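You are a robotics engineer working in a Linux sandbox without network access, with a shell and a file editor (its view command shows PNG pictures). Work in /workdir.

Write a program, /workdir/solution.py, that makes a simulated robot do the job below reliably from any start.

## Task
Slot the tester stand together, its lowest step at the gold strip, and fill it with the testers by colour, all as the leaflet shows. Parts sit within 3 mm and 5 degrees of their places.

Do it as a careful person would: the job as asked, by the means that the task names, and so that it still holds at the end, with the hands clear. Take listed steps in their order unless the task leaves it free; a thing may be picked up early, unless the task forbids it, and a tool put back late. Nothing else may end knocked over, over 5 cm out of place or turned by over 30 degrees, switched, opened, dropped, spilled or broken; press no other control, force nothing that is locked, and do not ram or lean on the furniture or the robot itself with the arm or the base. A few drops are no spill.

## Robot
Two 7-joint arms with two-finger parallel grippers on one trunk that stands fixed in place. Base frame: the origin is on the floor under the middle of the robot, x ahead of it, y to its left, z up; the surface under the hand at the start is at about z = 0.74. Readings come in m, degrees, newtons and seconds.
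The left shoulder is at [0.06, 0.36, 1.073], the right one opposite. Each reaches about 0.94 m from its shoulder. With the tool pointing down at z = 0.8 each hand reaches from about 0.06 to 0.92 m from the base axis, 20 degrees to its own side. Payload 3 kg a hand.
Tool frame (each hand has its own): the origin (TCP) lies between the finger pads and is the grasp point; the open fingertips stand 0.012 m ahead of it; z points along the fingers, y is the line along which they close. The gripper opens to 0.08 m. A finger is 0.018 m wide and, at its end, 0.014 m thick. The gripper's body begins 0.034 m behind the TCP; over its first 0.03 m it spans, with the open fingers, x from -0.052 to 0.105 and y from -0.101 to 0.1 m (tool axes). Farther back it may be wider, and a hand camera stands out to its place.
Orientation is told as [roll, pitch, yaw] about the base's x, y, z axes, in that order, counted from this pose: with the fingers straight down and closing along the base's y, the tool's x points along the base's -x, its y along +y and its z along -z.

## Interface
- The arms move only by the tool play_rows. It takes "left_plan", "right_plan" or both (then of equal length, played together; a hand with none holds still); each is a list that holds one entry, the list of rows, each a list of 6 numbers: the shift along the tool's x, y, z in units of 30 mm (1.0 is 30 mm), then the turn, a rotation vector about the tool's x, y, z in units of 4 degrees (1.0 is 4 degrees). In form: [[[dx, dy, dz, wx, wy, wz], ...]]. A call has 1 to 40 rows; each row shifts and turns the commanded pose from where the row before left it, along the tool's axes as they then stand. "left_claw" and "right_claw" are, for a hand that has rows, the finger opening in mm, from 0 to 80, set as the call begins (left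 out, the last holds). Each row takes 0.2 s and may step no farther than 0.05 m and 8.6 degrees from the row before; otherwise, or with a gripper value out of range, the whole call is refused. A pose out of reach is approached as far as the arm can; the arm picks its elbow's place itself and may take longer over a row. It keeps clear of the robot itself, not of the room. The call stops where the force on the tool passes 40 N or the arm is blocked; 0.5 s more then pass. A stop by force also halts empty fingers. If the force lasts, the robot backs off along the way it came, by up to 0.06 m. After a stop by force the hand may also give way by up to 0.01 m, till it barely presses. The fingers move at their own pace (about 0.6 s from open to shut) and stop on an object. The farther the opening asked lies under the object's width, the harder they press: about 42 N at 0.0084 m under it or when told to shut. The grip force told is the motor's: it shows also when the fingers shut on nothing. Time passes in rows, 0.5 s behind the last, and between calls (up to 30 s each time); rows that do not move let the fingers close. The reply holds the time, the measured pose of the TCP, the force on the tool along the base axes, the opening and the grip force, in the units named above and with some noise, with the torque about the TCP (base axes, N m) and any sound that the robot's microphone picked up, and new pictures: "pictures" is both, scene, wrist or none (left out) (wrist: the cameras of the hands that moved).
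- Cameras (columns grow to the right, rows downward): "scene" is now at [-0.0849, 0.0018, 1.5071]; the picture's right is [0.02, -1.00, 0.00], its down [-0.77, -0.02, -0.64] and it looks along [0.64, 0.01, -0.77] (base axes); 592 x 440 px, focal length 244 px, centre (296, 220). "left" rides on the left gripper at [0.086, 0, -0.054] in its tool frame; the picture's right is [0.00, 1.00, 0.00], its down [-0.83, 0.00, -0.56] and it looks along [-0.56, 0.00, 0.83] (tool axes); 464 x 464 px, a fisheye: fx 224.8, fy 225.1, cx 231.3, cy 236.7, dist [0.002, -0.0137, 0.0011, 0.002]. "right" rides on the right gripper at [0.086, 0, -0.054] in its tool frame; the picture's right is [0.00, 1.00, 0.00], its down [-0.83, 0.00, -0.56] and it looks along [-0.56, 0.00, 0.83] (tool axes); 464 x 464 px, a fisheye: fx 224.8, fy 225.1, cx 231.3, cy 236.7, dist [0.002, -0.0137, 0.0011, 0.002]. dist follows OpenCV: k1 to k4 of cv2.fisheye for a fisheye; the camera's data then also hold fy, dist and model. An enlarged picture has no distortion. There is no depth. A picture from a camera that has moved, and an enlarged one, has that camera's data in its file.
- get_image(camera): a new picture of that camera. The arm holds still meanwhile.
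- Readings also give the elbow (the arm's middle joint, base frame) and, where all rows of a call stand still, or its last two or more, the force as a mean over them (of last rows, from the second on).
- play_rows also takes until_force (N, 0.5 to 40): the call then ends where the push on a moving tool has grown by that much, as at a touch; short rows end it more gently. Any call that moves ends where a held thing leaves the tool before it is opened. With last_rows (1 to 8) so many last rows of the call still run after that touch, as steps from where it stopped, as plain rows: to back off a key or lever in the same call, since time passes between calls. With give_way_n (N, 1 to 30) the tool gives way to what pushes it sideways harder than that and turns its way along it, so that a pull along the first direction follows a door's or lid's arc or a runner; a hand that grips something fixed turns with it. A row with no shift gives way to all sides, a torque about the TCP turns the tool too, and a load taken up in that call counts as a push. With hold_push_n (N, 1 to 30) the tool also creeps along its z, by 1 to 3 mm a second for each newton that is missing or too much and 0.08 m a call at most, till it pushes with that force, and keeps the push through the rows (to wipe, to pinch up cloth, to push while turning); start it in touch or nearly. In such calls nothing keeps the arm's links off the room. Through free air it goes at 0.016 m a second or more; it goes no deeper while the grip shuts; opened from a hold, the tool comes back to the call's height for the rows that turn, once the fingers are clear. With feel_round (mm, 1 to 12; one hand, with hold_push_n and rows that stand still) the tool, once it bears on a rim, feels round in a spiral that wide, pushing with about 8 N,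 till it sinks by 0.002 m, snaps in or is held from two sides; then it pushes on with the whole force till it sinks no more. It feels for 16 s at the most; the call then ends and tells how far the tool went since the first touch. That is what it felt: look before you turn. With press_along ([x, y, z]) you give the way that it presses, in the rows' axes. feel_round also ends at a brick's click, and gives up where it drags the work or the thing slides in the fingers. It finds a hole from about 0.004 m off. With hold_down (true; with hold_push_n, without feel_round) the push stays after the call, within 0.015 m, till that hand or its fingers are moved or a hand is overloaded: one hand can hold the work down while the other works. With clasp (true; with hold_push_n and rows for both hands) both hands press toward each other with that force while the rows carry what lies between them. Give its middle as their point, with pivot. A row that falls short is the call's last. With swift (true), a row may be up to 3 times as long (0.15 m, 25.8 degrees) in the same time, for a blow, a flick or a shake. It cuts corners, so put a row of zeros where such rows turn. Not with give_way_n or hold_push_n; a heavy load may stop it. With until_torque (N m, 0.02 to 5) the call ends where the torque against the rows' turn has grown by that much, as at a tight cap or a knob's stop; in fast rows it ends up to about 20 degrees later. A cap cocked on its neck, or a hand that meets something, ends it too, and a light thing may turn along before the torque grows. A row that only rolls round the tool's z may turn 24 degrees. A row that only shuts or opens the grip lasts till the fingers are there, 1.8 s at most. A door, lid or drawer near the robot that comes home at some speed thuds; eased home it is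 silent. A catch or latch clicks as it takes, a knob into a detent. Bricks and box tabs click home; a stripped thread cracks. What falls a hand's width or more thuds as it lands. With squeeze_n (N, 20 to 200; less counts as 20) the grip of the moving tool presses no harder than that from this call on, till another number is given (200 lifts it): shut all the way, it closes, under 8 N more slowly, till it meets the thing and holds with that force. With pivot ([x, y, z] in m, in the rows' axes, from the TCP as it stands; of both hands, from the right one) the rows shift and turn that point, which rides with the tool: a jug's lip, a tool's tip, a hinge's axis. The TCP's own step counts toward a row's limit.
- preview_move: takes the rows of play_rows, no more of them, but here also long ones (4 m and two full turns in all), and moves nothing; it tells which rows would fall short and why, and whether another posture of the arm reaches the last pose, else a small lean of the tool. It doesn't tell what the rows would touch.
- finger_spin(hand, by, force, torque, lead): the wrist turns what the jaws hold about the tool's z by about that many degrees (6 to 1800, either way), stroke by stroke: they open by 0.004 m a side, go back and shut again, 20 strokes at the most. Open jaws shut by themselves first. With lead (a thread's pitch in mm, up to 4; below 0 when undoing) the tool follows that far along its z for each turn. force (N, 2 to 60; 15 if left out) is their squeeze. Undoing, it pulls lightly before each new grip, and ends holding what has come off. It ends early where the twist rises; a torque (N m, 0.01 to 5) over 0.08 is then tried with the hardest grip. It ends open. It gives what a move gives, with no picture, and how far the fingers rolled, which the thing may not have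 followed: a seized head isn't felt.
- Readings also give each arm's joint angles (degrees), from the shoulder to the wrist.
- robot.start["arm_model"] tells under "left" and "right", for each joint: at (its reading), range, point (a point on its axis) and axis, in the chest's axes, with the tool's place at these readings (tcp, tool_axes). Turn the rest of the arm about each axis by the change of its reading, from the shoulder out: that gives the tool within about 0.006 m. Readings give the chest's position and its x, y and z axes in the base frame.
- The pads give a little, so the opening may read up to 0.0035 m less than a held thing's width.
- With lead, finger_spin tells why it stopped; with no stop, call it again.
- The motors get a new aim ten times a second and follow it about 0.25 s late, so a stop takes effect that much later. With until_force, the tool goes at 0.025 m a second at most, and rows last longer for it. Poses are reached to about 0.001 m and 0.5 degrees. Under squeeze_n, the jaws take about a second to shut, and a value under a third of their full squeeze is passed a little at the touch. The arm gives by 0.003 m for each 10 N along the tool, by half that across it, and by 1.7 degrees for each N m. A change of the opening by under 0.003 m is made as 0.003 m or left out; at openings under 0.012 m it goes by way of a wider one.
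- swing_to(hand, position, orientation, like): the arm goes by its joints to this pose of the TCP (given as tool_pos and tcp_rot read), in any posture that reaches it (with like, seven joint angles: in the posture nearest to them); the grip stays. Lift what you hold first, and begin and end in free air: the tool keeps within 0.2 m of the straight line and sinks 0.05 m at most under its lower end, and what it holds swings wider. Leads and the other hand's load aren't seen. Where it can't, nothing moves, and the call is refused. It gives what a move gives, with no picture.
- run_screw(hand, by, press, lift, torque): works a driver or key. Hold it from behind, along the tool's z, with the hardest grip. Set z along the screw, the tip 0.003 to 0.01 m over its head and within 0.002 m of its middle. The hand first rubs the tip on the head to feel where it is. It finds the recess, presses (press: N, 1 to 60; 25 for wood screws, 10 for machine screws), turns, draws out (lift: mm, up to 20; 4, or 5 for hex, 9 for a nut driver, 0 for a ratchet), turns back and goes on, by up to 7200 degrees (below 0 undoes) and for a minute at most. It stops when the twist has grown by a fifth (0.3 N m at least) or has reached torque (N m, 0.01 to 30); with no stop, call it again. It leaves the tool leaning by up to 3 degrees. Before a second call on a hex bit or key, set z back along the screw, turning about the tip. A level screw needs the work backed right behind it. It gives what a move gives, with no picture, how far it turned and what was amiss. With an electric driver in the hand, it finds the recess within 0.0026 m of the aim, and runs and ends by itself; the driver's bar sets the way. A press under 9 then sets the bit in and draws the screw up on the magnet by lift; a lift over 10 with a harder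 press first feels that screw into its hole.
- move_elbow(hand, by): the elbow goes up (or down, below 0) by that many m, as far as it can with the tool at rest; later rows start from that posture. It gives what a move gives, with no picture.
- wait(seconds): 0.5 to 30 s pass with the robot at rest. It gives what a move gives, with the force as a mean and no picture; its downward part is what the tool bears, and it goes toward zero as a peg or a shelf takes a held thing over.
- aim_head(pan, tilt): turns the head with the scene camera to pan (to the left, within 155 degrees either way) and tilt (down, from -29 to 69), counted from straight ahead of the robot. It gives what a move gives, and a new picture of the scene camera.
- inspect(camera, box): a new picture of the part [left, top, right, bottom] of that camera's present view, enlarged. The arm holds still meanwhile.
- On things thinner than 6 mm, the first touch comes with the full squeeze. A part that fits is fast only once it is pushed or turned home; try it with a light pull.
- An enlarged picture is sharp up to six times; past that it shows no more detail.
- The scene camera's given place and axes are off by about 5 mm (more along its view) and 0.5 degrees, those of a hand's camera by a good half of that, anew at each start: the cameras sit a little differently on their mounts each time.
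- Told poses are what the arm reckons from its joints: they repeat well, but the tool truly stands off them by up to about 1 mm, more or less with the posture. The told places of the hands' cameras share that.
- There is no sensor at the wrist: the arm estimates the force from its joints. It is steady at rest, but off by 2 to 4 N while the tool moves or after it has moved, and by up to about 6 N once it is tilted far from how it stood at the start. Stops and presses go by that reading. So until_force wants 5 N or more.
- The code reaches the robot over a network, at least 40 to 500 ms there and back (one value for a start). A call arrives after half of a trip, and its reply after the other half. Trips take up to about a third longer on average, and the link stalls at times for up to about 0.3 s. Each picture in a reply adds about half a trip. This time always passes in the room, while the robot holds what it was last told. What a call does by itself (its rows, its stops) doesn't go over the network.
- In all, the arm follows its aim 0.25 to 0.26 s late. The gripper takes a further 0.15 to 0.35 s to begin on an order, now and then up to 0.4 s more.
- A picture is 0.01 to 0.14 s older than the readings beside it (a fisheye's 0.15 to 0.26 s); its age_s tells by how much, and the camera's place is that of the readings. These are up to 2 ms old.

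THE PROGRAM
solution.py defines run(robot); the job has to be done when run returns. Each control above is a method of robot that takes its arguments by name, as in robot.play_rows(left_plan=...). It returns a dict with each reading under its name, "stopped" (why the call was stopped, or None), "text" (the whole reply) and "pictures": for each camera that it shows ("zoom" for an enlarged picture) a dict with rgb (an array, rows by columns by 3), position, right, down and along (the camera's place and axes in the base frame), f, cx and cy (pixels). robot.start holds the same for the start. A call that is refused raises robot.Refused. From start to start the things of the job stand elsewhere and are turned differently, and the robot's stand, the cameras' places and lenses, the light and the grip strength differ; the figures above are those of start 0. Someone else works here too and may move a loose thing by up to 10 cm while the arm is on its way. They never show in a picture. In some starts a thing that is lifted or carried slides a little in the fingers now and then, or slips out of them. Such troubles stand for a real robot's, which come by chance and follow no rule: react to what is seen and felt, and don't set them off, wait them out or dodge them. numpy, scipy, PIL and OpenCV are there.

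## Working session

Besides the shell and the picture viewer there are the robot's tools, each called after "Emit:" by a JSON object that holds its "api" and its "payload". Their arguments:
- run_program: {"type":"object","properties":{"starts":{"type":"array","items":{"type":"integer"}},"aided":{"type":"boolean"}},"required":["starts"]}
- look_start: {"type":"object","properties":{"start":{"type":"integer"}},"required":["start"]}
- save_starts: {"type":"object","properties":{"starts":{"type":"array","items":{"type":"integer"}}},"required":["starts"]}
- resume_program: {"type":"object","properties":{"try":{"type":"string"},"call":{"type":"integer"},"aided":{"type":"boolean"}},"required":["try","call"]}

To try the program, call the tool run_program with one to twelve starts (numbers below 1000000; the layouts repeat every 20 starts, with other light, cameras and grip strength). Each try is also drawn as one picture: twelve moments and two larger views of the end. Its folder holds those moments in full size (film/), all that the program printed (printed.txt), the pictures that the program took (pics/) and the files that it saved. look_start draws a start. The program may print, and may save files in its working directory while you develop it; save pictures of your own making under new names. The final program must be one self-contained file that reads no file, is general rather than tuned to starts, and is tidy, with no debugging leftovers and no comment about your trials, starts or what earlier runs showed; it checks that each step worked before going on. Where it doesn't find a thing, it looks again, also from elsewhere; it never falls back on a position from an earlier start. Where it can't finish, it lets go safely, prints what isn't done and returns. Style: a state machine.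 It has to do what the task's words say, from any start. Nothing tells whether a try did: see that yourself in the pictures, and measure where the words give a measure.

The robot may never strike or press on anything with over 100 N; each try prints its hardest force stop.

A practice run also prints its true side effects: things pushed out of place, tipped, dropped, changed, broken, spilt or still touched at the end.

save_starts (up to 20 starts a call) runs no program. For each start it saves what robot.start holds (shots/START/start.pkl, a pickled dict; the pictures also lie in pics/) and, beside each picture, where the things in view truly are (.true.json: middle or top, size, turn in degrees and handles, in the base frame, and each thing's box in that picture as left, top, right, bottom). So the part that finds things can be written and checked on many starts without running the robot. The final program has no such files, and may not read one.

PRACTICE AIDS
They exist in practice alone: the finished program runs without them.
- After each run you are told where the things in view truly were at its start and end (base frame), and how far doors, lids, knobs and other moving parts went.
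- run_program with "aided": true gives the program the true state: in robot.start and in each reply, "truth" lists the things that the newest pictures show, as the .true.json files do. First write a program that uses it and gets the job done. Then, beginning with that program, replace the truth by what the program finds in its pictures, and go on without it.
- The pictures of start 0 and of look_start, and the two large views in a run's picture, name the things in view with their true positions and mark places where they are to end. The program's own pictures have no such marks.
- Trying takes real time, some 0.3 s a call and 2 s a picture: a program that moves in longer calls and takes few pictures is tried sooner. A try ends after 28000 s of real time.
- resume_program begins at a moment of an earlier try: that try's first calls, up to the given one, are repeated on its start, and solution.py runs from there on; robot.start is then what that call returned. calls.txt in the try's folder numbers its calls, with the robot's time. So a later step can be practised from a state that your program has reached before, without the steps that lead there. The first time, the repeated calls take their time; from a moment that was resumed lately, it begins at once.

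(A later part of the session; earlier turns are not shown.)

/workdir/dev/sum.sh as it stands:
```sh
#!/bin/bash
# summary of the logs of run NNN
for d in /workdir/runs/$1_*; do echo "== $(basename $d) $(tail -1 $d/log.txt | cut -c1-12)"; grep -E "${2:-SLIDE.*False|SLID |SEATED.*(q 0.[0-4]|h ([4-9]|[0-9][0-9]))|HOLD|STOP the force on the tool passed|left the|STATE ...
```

```bash
cd /workdir; dev/sum.sh 024 | cut -c1-220 | head -120; wc -l src/*.py
```

```text
== 024_start130 785.4 #454 S
 45.0 #21 STATE draw_plinth
128.2 #64    SLIDE left cheek r False end-home [ 5.5  0.8 13.5] miss 14.3 fails 0
130.6 #65 STATE failed left cheek
153.4 #80    SLID left cheek [0.5 0.  0.9 0.  2.  0. ]
153.4 #80    SLIDE left cheek r False end-home [ 5.1  0.7 12.1] miss 12.0 fails 1
156.6 #82 STATE failed left cheek
222.0 #127 STATE take header sign right turn 180 grip [0] seating False
== 024_start131 835.5 #404 S
157.0 #74 STATE take header sign right turn 180 grip [0] seating False
175.3 #83    REFUSED swing_to it found no way there; nothing moved
329.7 #162    SLIDE top shelf l False end-home [-0.2 -0.2 10.5] miss 11.6 fails 0
332.8 #164 STATE failed top shelf
514.8 #253 STATE failed black spray
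== 024_start132 671.2 #401 S
 45.8 #21    find black spray False   
 75.3 #34    SLID left cheek [ 6.5  0.  16.9  0.  -0.2  0. ]
124.2 #74 STATE take header sign right turn 0 grip [0] seating False
177.4 #106    SLID cross brace [-0.1  0.   0.2  0.  -0.   0. ]
183.5 #111    SLID cross brace [-0.5  0.   0.5  0.  -0.   0. ]
== 024_start133 747.3 #417 S
 45.8 #21 STATE draw_plinth
157.3 #85 STATE take header sign right turn 0 grip [0] seating False
220.5 #122    SLID cross brace [0.4 0.  0.9 0.  0.2 0. ]
460.1 #259    find orange dropper False   near
503.3 #281     play_ r 1 {'right_claw': 0.0} [490.9 -87.2 809.9] [  0. -20.  75.] F [1.  0.2 1. ] gap 18.6 STOP the force on the tool passed its limit at 40 N (the readin
== 024_start134 716.5 #400 S
126.1 #71 STATE take header sign right turn 0 grip [0] seating False
187.8 #108    SLID cross brace [-0.2  0.   0.8  0.  -0.1  0. ]
== 024_start135 730.3 #416 S
 43.7 #20    find white pot False   
125.6 #73 STATE take header sign right turn 180 grip [0] seating False
378.2 #226    REFUSED swing_to it found no way there; nothing moved
382.1 #227 STATE recover
382.1 #227 STATE failed purple spray
382.1 #228    REFUSED swing_to it found no way there; nothing moved
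383.2 #229 STATE recover
383.2 #229 STATE failed purple spray
594.1 #346    SLID blue dropper [ 1.5  0.   2.6  0.  -0.2  0. ]
611.6 #356    REFUSED swing_to it found no way there; nothing moved
619.3 #357 STATE recover
619.3 #357 STATE failed white pot
619.3 #358    REFUSED swing_to it found no way there; nothing moved
621.8 #359 STATE recover
621.8 #359 STATE failed white pot
621.8 #360    REFUSED swing_to it found no way there; nothing moved
634.5 #368    REFUSED swing_to it found no way there; nothing moved
661.5 #382    REFUSED swing_to it found no way there; nothing moved
== 024_start137 753.6 #400 S
110.1 #57    SLID right cheek [ 2.6  0.  18.9  0.   0.1  0. ]
130.6 #71 STATE take header sign right turn 0 grip [0] seating False
252.8 #141    SLID header sign [-0.2  0.  -3.1  0.   0.1  0. ]
595.4 #319    REFUSED swing_to it found no way there; nothing moved
== 024_start139 701.6 #396 S
  9.6 #5    find rack False   
 46.1 #20    find brown dropper False   
 57.8 #22    find brown dropper False   
150.9 #77 STATE take header sign right turn 180 grip [0] seating False
349.9 #193    REFUSED swing_to it found no way there; nothing moved
357.9 #197    SLID header sign [ 2.2  0.  -3.5  0.   0.2  0. ]
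== 024_start140 802.7 #394 S
147.9 #71 STATE take header sign right turn 180 grip [0] seating False
== 024_start146 249.2 #132 S
 43.4 #20 STATE draw_plinth
161.5 #89 STATE take header sign right turn 0 grip [0] seating False
213.2 #118     swing r 0  [ 577.3 -334.   980.2] [ 0.2  0.3 20.4] F [ 0.9 -1.2  0.1] gap 0.0 STOP the held thing left the tool stopped (right hand): the held thing left t
213.2 #118 STATE recover
213.2 #118 STATE failed cross brace
213.2 #118 STATE search
240.5 #127    SLID header sign [ 2.3  0.   5.8  0.  -0.8  0. ]
== 024_start149 845.9 #454 S
 47.8 #20 STATE set_aside orange dropper
 47.8 #20 STATE take orange dropper right turn 150 grip [0] seating False
 65.5 #22    find yellow pot False   near
 83.2 #33 STATE set_aside teal spray
 83.2 #33 STATE take teal spray left turn 285 grip [0] seating False
114.8 #48 STATE draw_plinth
233.1 #117    SLID right cheek [ 0.3  0.  -3.   0.   0.1  0. ]
253.6 #131 STATE take header sign right turn 0 grip [0] seating False
414.3 #217    SLID middle shelf [ 0.1  0.   3.2  0.  -0.1  0. ]
634.6 #342    SLID brown dropper [ 1.9  0.   2.8  0.  -0.8  0. ]
== 024_start156 805.7 #468 S
 44.5 #21 STATE set_aside purple spray
 44.5 #21 STATE take purple spray right turn 165 grip [0] seating False
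 81.9 #34 STATE set_aside pink spray
 81.9 #34 STATE take pink spray left turn 285 grip [0] seating False
114.4 #49 STATE draw_plinth
230.7 #128 STATE take header sign right turn 0 grip [0] seating False
433.8 #256    SLID header sign [ 1.9  0.  -2.5  0.  -0.2  0. ]
683.3 #401 STATE set_aside white pot
683.3 #401 STATE take white pot right turn 75 grip [0] seating False
   99 src/00_head.py
  228 src/10_shapes.py
  239 src/20_vision.py
  146 src/25_finding.py
   86 src/30_kinematics.py
  132 src/40_arms.py
  309 src/50_world.py
  229 src/60_planning.py
  414 src/70_job.py
 1882 total
```

```bash
cd /workdir; cat src/70_job.py
```

```text
# ---------------------------------------------------------------------------------------------------
# The job
# ---------------------------------------------------------------------------------------------------

MOST_STEPS = 120    # for the whole job
DRAG_PUSH = 16      # N on the plinth while it is drawn over the table
SEARCH_SPOTS = ((400, -480), (400, 480), (640, -520), (640, 520), (400, -170), (400, 170), (720, -170), (720, 170))
HOME_WITHIN = 4.0   # how far over its seat a thing may be let go
# For a thing that has caught: its shift in each next try, along it and across it.
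RETRY_SHIFTS = ((0, 0), (0, 0), (0, 1), (0, -1), (1.2, 0), (-1.2, 0), (0, 2), (0, -2), (2.2, 0), (-2.2, 0))


class Job:
    """A state machine: each state is a method that returns the next one."""

    def __init__(self, robot):
        self.link = Link(robot)
        self.left, self.right = self.arms = [Arm(self.link, side) for side in ("left", "right")]
        self.world = World()
        self.planner = Planner(self.world, self.arms)
        self.head_eye = View(robot.start["pictures"]["scene"]).eye
        self.scene_correction = np.eye(4)
        self.plan = None
        self.workplace = None  # where the plinth is to be drawn
        self.surveyed = False
        self.steps = 0

    def run(self):
        state = self.survey
        while state:
            try:
                state = state()
            except (Stopped, self.link.robot.Refused):
                state = self.recover

    # -- States -------------------------------------------------------------------------------------

    def survey(self):
        """Find the things from the head, and set all three cameras right against the plinth."""
        world = self.world
        whole, *scene = self.scene_views()
        world.table = table_outline(whole)
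        for thing in (world.plinth, world.rack, world.leaflet):
            world.find(thing, scene)
        if world.plinth.local is None and not self.look_for([world.plinth]):
            return self.finish
        for arm in self.arms:
            self.calibrate(arm)
        self.scene_correction, _ = fit_camera([scene], world.plinth.pose, (5, 5, 7, 0.5, 0.5, 0.5), 0.3, world.solids([world.plinth]))
        for thing in world.things[1:]:
            world.find(thing, scene)
        self.look_for(world.missing(), from_head=False)
        self.workplace = self.planner.workplace()
        self.surveyed = True
        return self.choose

    def choose(self):
        """Plan the next step."""
        world, planner = self.world, self.planner
        world.note_losses()
        self.plan, waiting = None, world.waiting()
        self.steps += 1
        if not waiting or waiting[0].failures >= MOST_FAILURES or self.steps > MOST_STEPS:
            return self.finish
        thing, sign = waiting[0], world.sign
        free = [arm for arm in self.arms if not world.children(arm)]
        for held in world.held():
            if held is thing or held is not sign:
                return self.choose_for_held(held, held is thing and self.workplace is None)
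        if thing.local is None:
            return self.search
        if self.workplace is not None:
            return self.clear(planner.plinth_way(self.workplace), 12, world.loose_testers(), free) or self.draw_plinth
        if thing is world.brace and sign.parent is world.rack:
            self.plan = planner.plan(sign, free, [])
            return self.take if self.plan else self.failed(thing)
        self.plan = planner.plan_seating(thing, free)
        if self.plan:
            return self.take
        others = [tester for tester in world.loose_testers() if tester is not thing]
        self.plan = planner.plan_seating(thing, self.arms, others)
        if self.plan and self.plan.arm not in free:
            return self.hand_over
        if self.plan:
            return self.clear(planner.hand_space(self.plan), 30, others, free) or self.failed(thing)
        thing.failures += 1
        if not thing.is_round or max(planner.seating_room(thing, arm, [world.plinth.pose])[0] for arm in free) < LEAST_ROOM:
            self.workplace = planner.workplace()
            return self.choose
        reach = planner.plan(thing, free, [], ignoring=others)
        return self.set_aside(thing, free) or reach and self.clear(planner.hand_space(reach), 30, others, free) or self.choose

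    def choose_for_held(self, thing, seating):
        """Plan where a thing that is in the fingers goes."""
        planner = self.planner
        self.plan = planner.plan_held(thing, planner.seat_goals(thing), True) if seating else None
        if self.plan:
            return self.put
        thing.failures += seating
        if thing is self.world.sign:
            return self.hand_over
        self.plan = planner.plan_held(thing, planner.spare_goals(thing), False)
        return self.lay_down if self.plan else self.finish

    def clear(self, space, gap, testers, arms):
        """Plan to set aside a tester that is within gap of the points in space, the nearest first; None if none can be."""
        gaps = {tester: clearance(space, moved(tester.shape.solids, tester.pose)) for tester in testers}
        for tester in sorted(testers, key=gaps.get):
            if gaps[tester] < gap and self.set_aside(tester, arms, space):
                return self.take
        return None

    def set_aside(self, thing, arms, keep_clear=()):
        """Plan to put a tester elsewhere on the table: out of the way, or where an arm can take it; None if it can't be."""
        self.plan = self.planner.plan(thing, arms, self.planner.spare_goals(thing, keep_clear))
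        return self.take if self.plan else None

    def failed(self, thing):
        thing.failures += 1
        if self.plan and self.plan.thing is thing:
            thing.bad_tries += ((self.plan.arm, self.plan.grip, self.plan.turn),)
        return self.choose

    def search(self):
        """Look all over the table for the next thing."""
        thing = self.world.waiting()[0]
        if not self.look_for([thing]):
            thing.failures += MOST_FAILURES // 3
        return self.choose

    def relocate(self):
        """The plinth or the rack doesn't show where it was: look for both from the head."""
        world, views = self.world, self.scene_views()[1:]
        for base in (world.plinth, world.rack):
            world.find_loaded(base, views, world.measure(base, views))
        return self.failed(self.plan.thing)

    def draw_plinth(self):
        """Draw the plinth over the table by one of its slots, to where all its seats are in reach."""
        world, plinth = self.world, self.world.plinth
        drag = self.planner.plan_drag(self.workplace, [arm for arm in self.arms if not world.children(arm)])
        plinth.failures += 1
        if not drag or plinth.failures > MOST_FAILURES:
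            self.workplace = None
            return self.choose
        arm, hook = drag
        hover = raised(plinth.pose @ hook, 110)
        self.park(self.other(arm))
        self.travel(arm, hover)
        view = arm.look(hover, opening=80)
        if world.track_around(self.workplace[:3, 3], view, plinth) and distance(raised(plinth.pose @ hook, 110), hover) < 10:
            arm.glide(raised(plinth.pose @ hook, 12), step=25, rest=1)
            arm.glide(raised(plinth.pose @ hook, -3), until_force=8)
            arm.drag((self.workplace - plinth.pose)[:2, 3], DRAG_PUSH)
            plinth.set(shift(*(arm.pose - plinth.pose @ hook)[:2, 3]) @ plinth.pose)
            world.track(plinth, arm.look(raised(arm.aim, 100)))
        self.workplace = self.planner.workplace()
        return self.choose

    def take(self):
        """Look at the thing from close above, grip it and lift it."""
        world, plan = self.world, self.plan
        arm, thing = plan.arm, plan.thing
        self.park(self.other(arm))
        hover = self.hover_over(plan)
        self.travel(arm, hover)
        view = arm.look(hover, opening=plan.grip.opening)
        if not world.track_around(hover[:3, 3], view, thing.parent or thing):
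            if thing.parent is world.rack:
                return self.relocate
            thing.forget()
            return self.failed(thing)
        if distance(self.hover_over(plan), hover) > 15 or not self.planner.is_clear(plan) or not self.grasp(plan):
            return self.failed(thing)
        arm.glide(raised(arm.aim, 25), step=10)
        return self.choose if plan.goal is None else self.put if plan.seating else self.lay_down

    def hand_over(self):
        """Pass the sign to the other hand."""
        sign = self.world.sign
        giver, taker = sign.parent, self.other(sign.parent)
        meeting = shift(470, 0, 960) @ turn(z=90 if giver is self.right else -90)
        self.park(taker)
        self.travel(giver, meeting @ inverse(sign.local))
        if not self.world.measure_hold(sign, self.with_side_view(giver.look(meeting @ inverse(sign.local)), giver, sign)):
            return self.failed(sign)
        plan = Plan(sign, taker, sign.grips[0], 180)
        hover = self.hover_over(plan)
        self.travel(taker, hover @ shift(z=-60))
        view = taker.look(hover, opening=plan.grip.opening)
        hand = moved(fingers(giver.gap) + PALM, giver.pose)
        sign.set(fit_pose(SIGN, [view], sign.pose, (2, 2, 1.5, 0.3, 0.5, 0.5), hand).pose, giver)
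        leaver = taker
        if self.grasp(plan):
            giver.set_fingers(plan.grip.opening + 10)
            leaver = giver
        leaver.glide(leaver.aim @ shift(z=-100))
        self.park(leaver)
        return self.choose if leaver is giver else self.failed(sign)

    def put(self):
        """Carry the thing over its seat, line it up by the camera, slide it down and let go."""
        world, plan = self.world, self.plan
        arm, thing = plan.arm, plan.thing
        self.park(self.other(arm))
        goal = expected = world.plinth.pose @ plan.goal
        self.travel(arm, raised(goal, thing.depth + 40) @ inverse(thing.local))
        for stage in range(2):
            low = raised(goal, thing.depth + 14) @ inverse(thing.local)
            if stage:
                arm.glide(raised(low, arm.aim[2, 3] - low[2, 3]), raised(low, 20), step=30)
                arm.glide(low, until_force=9)
            view = arm.look()
            if not world.track(world.plinth, view):
                return self.relocate
            if thing is world.brace and world.note_perched(world.cheeks, view):
                return self.failed(thing)
            if not world.measure_hold(thing, self.with_side_view(view, arm, thing)):
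                return self.failed(thing)
            goal = world.measure_seat(thing, plan.goal, view)
            if distance(goal, expected) > 12:
                return self.failed(thing)
        height = self.slide_in(plan, goal)
        if height > HOME_WITHIN:
            thing.catches += 1
            if height < thing.depth:  # set straight again, it comes out without lifting what it is caught in
                arm.glide(raised(goal, height) @ inverse(thing.local), until_force=9)
            arm.glide(raised(arm.aim, thing.depth + 20), step=10)
            return self.failed(thing)
        arm.set_fingers(plan.grip.release)
        thing.parent, thing.local = world.plinth, plan.goal
        return self.check

    def check(self):
        """Back away and see whether the thing stands in its seat."""
        world, plan = self.world, self.plan
        arm, thing = plan.arm, plan.thing
        for _ in range(2):
            view = arm.look(raised(arm.aim, 55), step=20)
            world.track(world.plinth, view)
            fit = world.measure_seated(thing, self.with_side_view(view, arm, thing))
            if fit.quality > 0.45 and thing.height_over(fit.pose, thing.pose) < SEATED_WITHIN:
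                return self.choose
        if fit.quality > 0.45:
            thing.set(fit.pose)
        else:
            thing.forget()
        return self.failed(thing)

    def lay_down(self):
        """Stand the held thing on the table, or back in the rack."""
        plan, rack = self.plan, self.world.rack
        arm, thing = plan.arm, plan.thing
        self.park(self.other(arm))
        self.travel(arm, raised(plan.goal, thing.depth + 40) @ inverse(thing.local))
        self.world.measure_hold(thing, [arm.look()])
        if arm.is_empty:
            return self.failed(thing)
        arm.glide(*[raised(plan.goal, thing.depth + height) @ inverse(thing.local) for height in (40, 6)], step=30)
        arm.glide(raised(plan.goal, -4) @ inverse(thing.local), until_force=9)
        arm.set_fingers(plan.grip.release)
        thing.set(plan.goal, rack if clearance(plan.goal[None, :3, 3], moved(RACK.solids, rack.pose)) < 1 else None)
        arm.glide(raised(arm.aim, 55), step=20)
        return self.choose

    def recover(self):
        """After a stop or a refusal: see what the hands still hold, and start the step anew."""
        self.steps += 5
        for arm in self.arms:
            arm.aim = arm.pose
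        if self.steps > MOST_STEPS + 20:
            return self.report
        if not self.surveyed:
            return self.survey if self.steps < MOST_STEPS else self.finish
        return self.failed(self.plan.thing) if self.plan else self.choose

    def finish(self):
        """Set down what the hands still hold, and take them away."""
        self.world.note_losses()
        for thing in self.world.held():
            self.plan = self.planner.plan_held(thing, self.planner.spare_goals(thing), False)
            if self.plan:
                return self.lay_down
        for arm in self.arms:
            self.park(arm)
        return self.report

    def report(self):
        undone = [thing.name for thing in self.world.unseated()]
        print("Not done: " + ", ".join(undone) if undone else "The stand is built and filled.")

    # -- Moves --------------------------------------------------------------------------------------

    def other(self, arm):
        return self.right if arm is self.left else self.left

    def travel(self, arm, goal):
        """Rise, and swing over to a pose at or above the goal."""
        if distance(arm.aim, goal) > 3 or angle_between(arm.aim, goal) > 2:
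            start, swings = self.planner.route(arm, goal)
            if distance(start, arm.aim) > 1:
                arm.glide(start)
            for poses, joints in swings:
                arm.swing(poses, joints)

    def park(self, arm):
        """Take a hand to its own side, from where its camera overlooks the table."""
        side = 1 if arm is self.left else -1
        yaw = 42 if self.world.children(arm) else 72  # a held board hides what lies straight ahead
        pose = tool_pose((360, side * 600, 1130), -side * yaw, 28)
        if distance(arm.aim, pose) > 10:
            self.travel(arm, pose)

    def hover_over(self, plan):
        """The pose over the grip at which the fingertips are well above the thing and any tester."""
        top = max(apply(plan.thing.pose, plan.thing.shape.skin)[:, 2].max() - 40 * (plan.thing.shape is CHEEK), TABLE_Z + 90)
        return raised(plan.pick, top + 30 - plan.pick[2, 3])

    def grasp(self, plan):
        """Go down from the hover and shut the fingers; tells whether they hold the thing."""
        arm, grip, hover = plan.arm, plan.grip, self.hover_over(plan)
        arm.glide(hover, raised(plan.pick, min(36, hover[2, 3] - plan.pick[2, 3])), step=25)
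        arm.glide(plan.pick, until_force=10)
        if distance(arm.pose, plan.pick) < 4:
            arm.set_fingers(0)
            if abs(arm.gap + 0.8 - grip.width) < 2.5:
                plan.thing.hold(arm, grip, plan.thing.pose @ turn(z=plan.turn))
                return True
            arm.set_fingers(grip.opening)
        arm.glide(hover)
        return False

    def slide_in(self, plan, goal):
        """Lower the held thing to its goal; tells how far short of that it stays."""
        arm, thing = plan.arm, plan.thing
        aside = shift(*RETRY_SHIFTS[thing.catches % len(RETRY_SHIFTS)])
        way = [*(thing.entry or [shift(z=thing.depth + 6)]), shift(z=-2.5)]
        way = [goal @ aside @ pose @ inverse(thing.local) for pose in way]
        arm.glide(way[0], rest=1)
        arm.glide(*way[1:], until_force=14 if thing in self.world.shelves else 9)
        height = self.height_left(arm, thing, goal)
        if HOME_WITHIN < height < thing.depth + 3 and thing.is_round:
            arm.feel_for_pocket()
        elif HOME_WITHIN < height < thing.bite:
            arm.glide(raised(goal, -4) @ inverse(thing.local), until_force=22)
        else:
            return height
        return self.height_left(arm, thing, goal)

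    def height_left(self, arm, thing, goal):
        """How far a held thing stands over its goal; a flat part is measured anew, since it may turn in the fingers."""
        if arm.is_empty or not (thing.is_round or self.world.measure_hold(thing, self.with_side_view(arm.look(), arm, thing))):
            return np.inf
        return thing.height_over(thing.pose, goal)

    # -- Looks --------------------------------------------------------------------------------------

    def head_view(self):
        return View(self.link.call("aim_head", pan=0, tilt=50)["pictures"]["scene"], self.scene_correction)

    def scene_views(self):
        """The head's whole view, and the table's left and right half enlarged, with the arms out of the way."""
        for arm in self.arms:
            self.park(arm)
        whole = self.head_view()
        halves = [np.array([(200, y, TABLE_Z) for y in ys] + [(950, y, 900) for y in ys]) for ys in ((-20, 580), (-580, 20))]
        return [whole] + [self.link.close_up("scene", whole, half) for half in halves]

    def with_side_view(self, view, arm, thing):
        """An upright board is edge-on to the hand that works it: add a view from the head or the other hand."""
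        if thing not in self.world.racked:
            return [view]
        other, pose = self.other(arm), thing.pose
        eyes = {"scene": self.head_eye, other.side: other.pose[:3, 3]}
        camera = max(eyes, key=lambda name: abs(unit(eyes[name] - pose[:3, 3]) @ pose[:3, 1]))
        whole = self.head_view() if camera == "scene" else other.look()
        points = np.concatenate([apply(shown.pose, 1.1 * shown.shape.skin) for shown in (thing, self.world.plinth)])
        return [view, self.world.align(self.link.close_up(camera, whole, points, arm.solids + whole.hand))]

    def look_at(self, arm, point, yaw, height):
        self.park(self.other(arm))
        self.travel(arm, self.planner.viewpoint(arm, point, yaw, height))
        return arm.look()

    def look_for(self, things, from_head=True):
        """Look from the head and then from place after place, till the things are found; tells whether they are."""
        for spot in [None] * from_head + list(SEARCH_SPOTS):
            if all(thing.local is not None for thing in things):
                break
            if spot is None:
                views = self.scene_views()[1:]
            else:
                arm = self.left if spot[1] > 0 else self.right
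                views = [self.look_at(self.other(arm) if self.world.children(arm) else arm, spot, 0, 270)]
            for thing in self.world.missing():
                self.world.find(thing, views)
        return all(thing.local is not None for thing in things)

    def calibrate(self, arm):
        """Set a hand's camera right by looking at the plinth from three sides."""
        plinth = self.world.plinth
        for height in (200, 230, 180):
            shots = [[self.look_at(arm, plinth.pose[:3, 3], yaw, height)] for yaw in (-40, 40, 120)]
            correction, fit = fit_camera(shots, plinth.pose, (4, 4, 4, 0.4, 0.4, 0.4), 8, self.world.solids([plinth]))
            if fit.quality > 0.85:
                arm.camera_correction = correction
                plinth.set(fit.pose)
                return
            self.world.find(plinth, shots[-1])


def run(robot):
    Job(robot).run()
```

```bash
cd /workdir; cat src/00_head.py src/10_shapes.py
```

```text
"""Slot the tester stand together and fill it with the testers, as its leaflet shows.

The job runs as a state machine (class Job). Things are found by their colours and then measured by
fitting their edges in the pictures; each one is measured again in the fingers and in its seat.
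Lengths are in millimetres and angles in degrees; a pose is a 4 x 4 matrix in the base frame.
"""
from dataclasses import dataclass
from functools import cache, cached_property

import cv2
import numpy as np
from scipy.optimize import least_squares
from scipy.spatial import cKDTree
from scipy.spatial.transform import Rotation

TABLE_Z = 740.0


# ---------------------------------------------------------------------------------------------------
# Poses
# ---------------------------------------------------------------------------------------------------

def frame(position=(0, 0, 0), axes=None):
    pose = np.eye(4)
    pose[:3, 3] = position
    if axes is not None:
        pose[:3, :3] = axes
    return pose


def shift(x=0.0, y=0.0, z=0.0):
    return frame((x, y, z))


def turn(x=0.0, y=0.0, z=0.0):
    """A turn by a rotation vector."""
    return frame(axes=Rotation.from_rotvec([x, y, z], degrees=True).as_matrix())


def nudge(change):
    """The pose for six numbers: a shift and a rotation vector."""
    return shift(*change[:3]) @ turn(*change[3:6])


def change_of(pose):
    """The six numbers of a pose; the reverse of nudge."""
    return np.r_[pose[:3, 3], Rotation.from_matrix(pose[:3, :3]).as_rotvec(degrees=True)]


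def inverse(pose):
    return frame(-pose[:3, :3].T @ pose[:3, 3], pose[:3, :3].T)


def apply(pose, points):
    return np.asarray(points, float) @ pose[:3, :3].T + pose[:3, 3]


def yaw_of(pose):
    """How far a pose is turned about the vertical, judged by its y axis."""
    return np.degrees(np.arctan2(-pose[0, 1], pose[1, 1]))


def tilt_of(pose):
    return np.degrees(np.arccos(np.clip(pose[2, 2], -1, 1)))


def raised(pose, height):
    return shift(z=height) @ pose


def distance(a, b):
    return float(np.linalg.norm(a[:3, 3] - b[:3, 3]))


def angle_between(a, b):
    return float(np.linalg.norm(change_of(inverse(a) @ b)[3:]))


def unit(vectors):
    vectors = np.asarray(vectors, float)
    return vectors / np.maximum(np.linalg.norm(vectors, axis=-1, keepdims=True), 1e-9)


def grid(*axes):
    return np.stack(np.meshgrid(*axes, indexing="ij"), -1).reshape(-1, len(axes))


def slab(x0, x1, y0, y1, z, step=22):
    return grid(*[np.linspace(a, b, int((b - a) / step) + 1) for a, b in ((x0, x1), (y0, y1))], [z])


def circle(radius, count=24, centre=(0, 0)):
    angles = np.arange(count) * 2 * np.pi / count
    return np.c_[np.cos(angles), np.sin(angles)] * radius + centre


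def rectangle(x0, x1, y0, y1):
    return np.array([(x0, y0), (x1, y0), (x1, y1), (x0, y1)], float)


# ---------------------------------------------------------------------------------------------------
# Shapes: edges for the cameras, solids for hiding and for keeping clear
# ---------------------------------------------------------------------------------------------------

@dataclass
class Solid:
    """A box, its upright edges rounded by radius (a cylinder where it has no width of its own)."""
    pose: np.ndarray
    half: np.ndarray
    radius: float = 0.0

    def moved(self, pose):
        return Solid(pose @ self.pose, self.half, self.radius)

    @property
    def extent(self):
        return self.half + (self.radius, self.radius, 0)

    def distance(self, points):
        excess = np.abs((points - self.pose[:3, 3]) @ self.pose[:3, :3]) - self.half
        x, y, z = excess[..., 0], excess[..., 1], excess[..., 2]
        side = np.hypot(np.maximum(x, 0), np.maximum(y, 0)) + np.minimum(np.maximum(x, y), 0) - self.radius
        return np.hypot(np.maximum(side, 0), np.maximum(z, 0)) + np.minimum(np.maximum(side, z), 0)

    def hides(self, eye, points, grow=0.0):
        """Which of the points lie behind this solid as seen from eye."""
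        start = (eye - self.pose[:3, 3]) @ self.pose[:3, :3]
        ray = (points - eye) @ self.pose[:3, :3]
        ray = np.where(np.abs(ray) < 1e-9, 1e-9, ray)
        near, far = (-self.extent - grow - start) / ray, (self.extent + grow - start) / ray
        enter, leave = np.minimum(near, far).max(-1), np.maximum(near, far).min(-1)
        return (enter < leave) & (enter < 1) & (leave > 0)

    def skin(self, step):
        """Points all over the surface."""
        points = grid(*[np.linspace(-e, e, int(np.ceil(2 * e / step)) + 1) for e in self.extent])
        points = points[(np.abs(points) > self.extent - 1e-6).any(1)]
        if self.radius:
            points[:, :2] *= np.minimum(1, self.radius / np.maximum(np.hypot(*points[:, :2].T), 1e-6))[:, None]
        return apply(self.pose, points)


def box(x0, x1, y0, y1, z0, z1):
    low, high = np.array([x0, y0, z0], float), np.array([x1, y1, z1], float)
    return Solid(frame((low + high) / 2), np.abs(high - low) / 2)


def cylinder(radius, z0, z1):
    return Solid(shift(z=(z0 + z1) / 2), np.array([0, 0, abs(z1 - z0) / 2]), radius)


def moved(solids, pose):
    return [solid.moved(pose) for solid in solids]


def clearance(points, solids):
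    """The least distance from each set of points (last axis but one) to the solids."""
    least = np.full(points.shape[:-2], 200.0)
    low, high = points.reshape(-1, 3).min(0), points.reshape(-1, 3).max(0)
    for solid in solids:
        reach = np.abs(solid.pose[:3, :3]) @ solid.extent + 60
        if (solid.pose[:3, 3] > low - reach).all() and (solid.pose[:3, 3] < high + reach).all():
            least = np.minimum(least, solid.distance(points).min(-1))
    return least


class Shape:
    """A flat-faced part. Each edge sample is a point, a tangent and the normals of its two faces."""

    def __init__(self, solids=()):
        self.solids = list(solids)
        self.samples = np.zeros((0, 4, 3))

    def line(self, a, b, face, other_face, step=4.0, least=1):
        a, b = np.array(a, float), np.array(b, float)
        count = max(least, int(np.linalg.norm(b - a) / step))
        shares = (np.arange(count) + 1) / (count + 1) if least > 1 else (np.arange(count) + 0.5) / count
        rows = [(a + share * (b - a), unit(b - a), face, other_face) for share in shares]
        self.samples = np.concatenate([self.samples, np.array(rows, float)])

    def prism(self, outline, low, high, upright=False):
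        """An anticlockwise outline in x, y drawn out along z, or (upright) one in x, z drawn out along y."""
        order = [0, 2, 1] if upright else [0, 1, 2]
        outline = np.array(outline, float)
        sides = np.roll(outline, -1, 0) - outline
        normals = np.c_[unit(sides[:, ::-1] * (1, -1)), np.zeros(len(sides))][:, order]
        axis = np.eye(3)[2][order]
        for i, (corner, side) in enumerate(zip(outline, sides)):
            ends = [np.r_[corner, level][order] for level in (low, high)]
            self.line(*ends, normals[i - 1], normals[i], step=3.0, least=4)
            if np.hypot(*side) > 4:
                for end, face in zip(ends, (-axis, axis)):
                    self.line(end, end + np.r_[side, 0][order], normals[i], face)
        return self

    def rim(self, outline, z, up=1):
        """The outline of an opening or an inlay in a level face."""
        for a, b in zip(outline, np.roll(outline, -1, 0)):
            self.line((*a, z), (*b, z), (0, 0, up), (0, 0, up), step=3.0)
        return self

    def add(self, other, pose):
        samples = other.samples @ pose[:3, :3].T
        samples[:, 0] += pose[:3, 3]
        self.samples = np.concatenate([self.samples, samples])
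        self.solids += moved(other.solids, pose)
        return self

    def edges(self, eye):
        """Points and tangents of the edges that show from eye."""
        points, tangents = self.samples[:, 0], self.samples[:, 1]
        facing = np.einsum("nk,nfk->nf", unit(eye - points), self.samples[:, 2:])
        grazing = (facing.min(1) > 0) & (facing.min(1) < 0.06)
        seen = (facing.max(1) > 0.01) & ~grazing
        for solid in self.solids:
            seen &= ~solid.hides(eye, points + 0.3 * self.samples[:, 2:].sum(1), grow=-0.1)
        return points[seen], tangents[seen]

    @cached_property
    def skin(self):
        return np.concatenate([solid.skin(10) for solid in self.solids])


class Turned(Shape):
    """A round part, by its outline of (radius, z) from the foot up; its colour changes at the heights in bands."""

    def __init__(self, outline, bands, solids):
        super().__init__(solids)
        self.outline, self.bands = np.array(outline, float), bands
        self.radius, self.height = self.outline.max(0)

    def edges(self, eye):
        corners, sides = self.outline[:-1], np.diff(self.outline, axis=0)
        bearing, span = np.arctan2(eye[1], eye[0]), np.hypot(*eye[:2])
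        slant = sides[:, 1] * corners[:, 0] + sides[:, 0] * (eye[2] - corners[:, 1])
        limbs = np.arccos(np.clip(slant / np.maximum(sides[:, 1] * span, 1e-6), -1, 1))  # how far round each side shows
        samples = [(0, 0, 0, 0, 0, 0)]  # radius, z and angle, and the tangent outward, upward and round
        for index, (corner, side, limb) in enumerate(zip(corners, sides, limbs)):
            count = int(np.hypot(*side) / 2.5 + 0.3) * (0.2 < limb < np.pi - 0.2)
            samples += [(*(corner + side * (k + 0.5) / count), way * limb, *unit(side), 0) for k in range(count) for way in (-1, 1)]
            first, last = sorted((limbs[index - 1], limb))
            first = 0.0 if corner[1] in self.bands else first
            count = int((last - first) * corner[0] / 1.5 + 0.5)
            samples += [(*corner, way * (first + (last - first) * (k + 0.5) / count), 0, 0, 1) for k in range(count) for way in (-1, 1)]
        radius, z, angle, outward, upward, around = np.array(samples[1:]).T
        cos, sin = np.cos(bearing + angle), np.sin(bearing + angle)
        points = np.c_[radius * cos, radius * sin, z]
        tangents = np.c_[outward * cos - around * sin, outward * sin + around * cos, upward]
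        rays = points[:, None] + unit(eye - points)[:, None] * np.arange(1, 90, 1.5)[:, None]
        inside = np.interp(rays[..., 2], self.outline[:, 1], self.outline[:, 0]) - np.hypot(rays[..., 0], rays[..., 1])
        seen = inside.max(1) < 0.2
        return points[seen], tangents[seen]


CHAMFER = 1.5
CHEEK_X = 108.3  # how far each cheek stands from the stand's middle
STEPS = ((-73, 20), (-15, 52), (43, 84))  # middle and height of the cheek's steps


def tab(middle, width, foot, height):
    """The outline of a chamfered tab, from right to left."""
    right, left, top, ease = middle + width / 2, middle - width / 2, foot + height, CHAMFER
    return [(right, foot), (right, top - ease), (right - ease, top), (left + ease, top), (left, top - ease), (left, foot)]


def notch(middle, width, mouth, depth):
    """The outline of a notch with a chamfered mouth, from right to left; it opens upward if depth > 0."""
    right, left, ease = middle + width / 2, middle - width / 2, np.sign(depth) * CHAMFER
    return [(right + CHAMFER, mouth), (right, mouth - ease), (right, mouth - depth),
            (left, mouth - depth), (left, mouth - ease), (left - CHAMFER, mouth)]


def make_cheek():
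    """x runs from the low front to the post at the back; z = 0 is the shoulder above the tenon."""
    outline = [(-102, 0), (-80, 0), (-80, -12.5), (-78.5, -14), (78.5, -14), (80, -12.5), (80, 0), (102, 0), (102, 135)]
    outline += notch(87, 7, 135, 22) + [(72, 135)]
    solids = [box(-80, 80, -4.5, 4.5, -14, 0), box(72, 102, -4.5, 4.5, 0, 135)]
    for middle, height in STEPS[::-1]:
        outline += [(middle + 29, height)] + (notch(5, 7, height, 20) if height == 52 else [])
        outline += tab(middle, 20, height, 12) + [(middle - 29, height)]
        solids += [box(middle - 29, middle + 29, -4.5, 4.5, 0, height),
                   box(middle - 10, middle + 10, -4.5, 4.5, height, height + 11)]
    return Shape(solids).prism(outline, -4.5, 4.5, upright=True)


def make_board(height, notch_depth):
    """The brace or the sign, standing on its notched edge."""
    outline = [(-125, 0)] + notch(-CHEEK_X, 10, 0, -notch_depth)[::-1] + notch(CHEEK_X, 10, 0, -notch_depth)[::-1]
    outline += [(125, 0), (125, height), (-125, height)]
    return Shape([box(-125, 125, -3, 3, 0, height)]).prism(outline, -3, 3, upright=True)


def make_shelf(pockets, radius):
    shape = Shape([box(-125, 125, -27, 27, 0, 12)]).prism(rectangle(-125, 125, -27, 27), 0, 12)
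    for x in (-CHEEK_X, CHEEK_X):
        hole = rectangle(x - 5, x + 5, -10.5, 10.5)
        shape.rim(hole, 12).rim(hole, 0, up=-1)
    for x in pockets:
        shape.rim(circle(radius, 32, (x, 0)), 12)
    return shape


def make_plinth():
    """z = 0 is the top; the gold strip runs along the front, at -y."""
    shape = Shape([box(-135, 135, -112, 112, -26, 0)]).prism(rectangle(-135, 135, -112, 112), -26, 0)
    for x in (-CHEEK_X, CHEEK_X):
        shape.rim(rectangle(x - 5, x + 5, -75.5, 85.5), 0)
    shape.rim(rectangle(-90, 90, -110, -100), 0)
    x, y, z = shape.samples[:, 0].T
    shape.samples = shape.samples[(y > -111) | (abs(x) > 94) | (z < -1)]  # the strip outshines the edge beside it
    return shape


BOTTLE_POCKETS, POT_POCKETS = (-75, -25, 25, 75), (-64.1, 0, 64.1)
PLINTH, CHEEK, BRACE, SIGN = make_plinth(), make_cheek(), make_board(40, 20), make_board(110, 14)
BOTTLE_SHELF, POT_SHELF = make_shelf(BOTTLE_POCKETS, 14.85), make_shelf(POT_POCKETS, 21)
BOTTLE = [(0, 0), (13.1, 0), (13.8, 0.7), (13.8, 51.5), (9.5, 57), (9.5, 58)]
SPRAY = Turned(BOTTLE + [(9.5, 69.2), (9.6, 87), (8.6, 88), (0, 88)], (58, 69.2), [cylinder(14, 0, 55), cylinder(9.5, 55, 88)])
DROPPER = Turned(BOTTLE + [(9.5, 70), (5.1, 70), (5.1, 77), (5.8, 84), (5.2, 88.3), (2.5, 89.2), (0, 89.2)], (58, 70),
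                 [cylinder(14, 0, 55), cylinder(9.5, 55, 70), cylinder(6, 70, 89)])
POT = Turned([(0, 0), (18.7, 0), (20.2, 1.5), (20.2, 40), (19.2, 41), (0, 41)], (), [cylinder(20, 0, 41)])
RACK = Shape([box(-135, 135, -95, 95, -20, 0)]).prism(rectangle(-135, 135, -95, 95), -20, 0)
RACK_SLOTS = ((CHEEK, shift(y=75)), (CHEEK, shift(y=25)), (BRACE, shift(0, -25, -14)), (SIGN, shift(0, -75, -14)))

LEAFLET_FACE = turn(y=30)
LEAFLET = Shape([box(0, 195, -212, 212, 0, 4)])
LEAFLET.add(Shape([box(0, 4, -212, 212, 0, 304)]).prism(rectangle(0, 4, -212, 212), 0, 304), LEAFLET_FACE)
```

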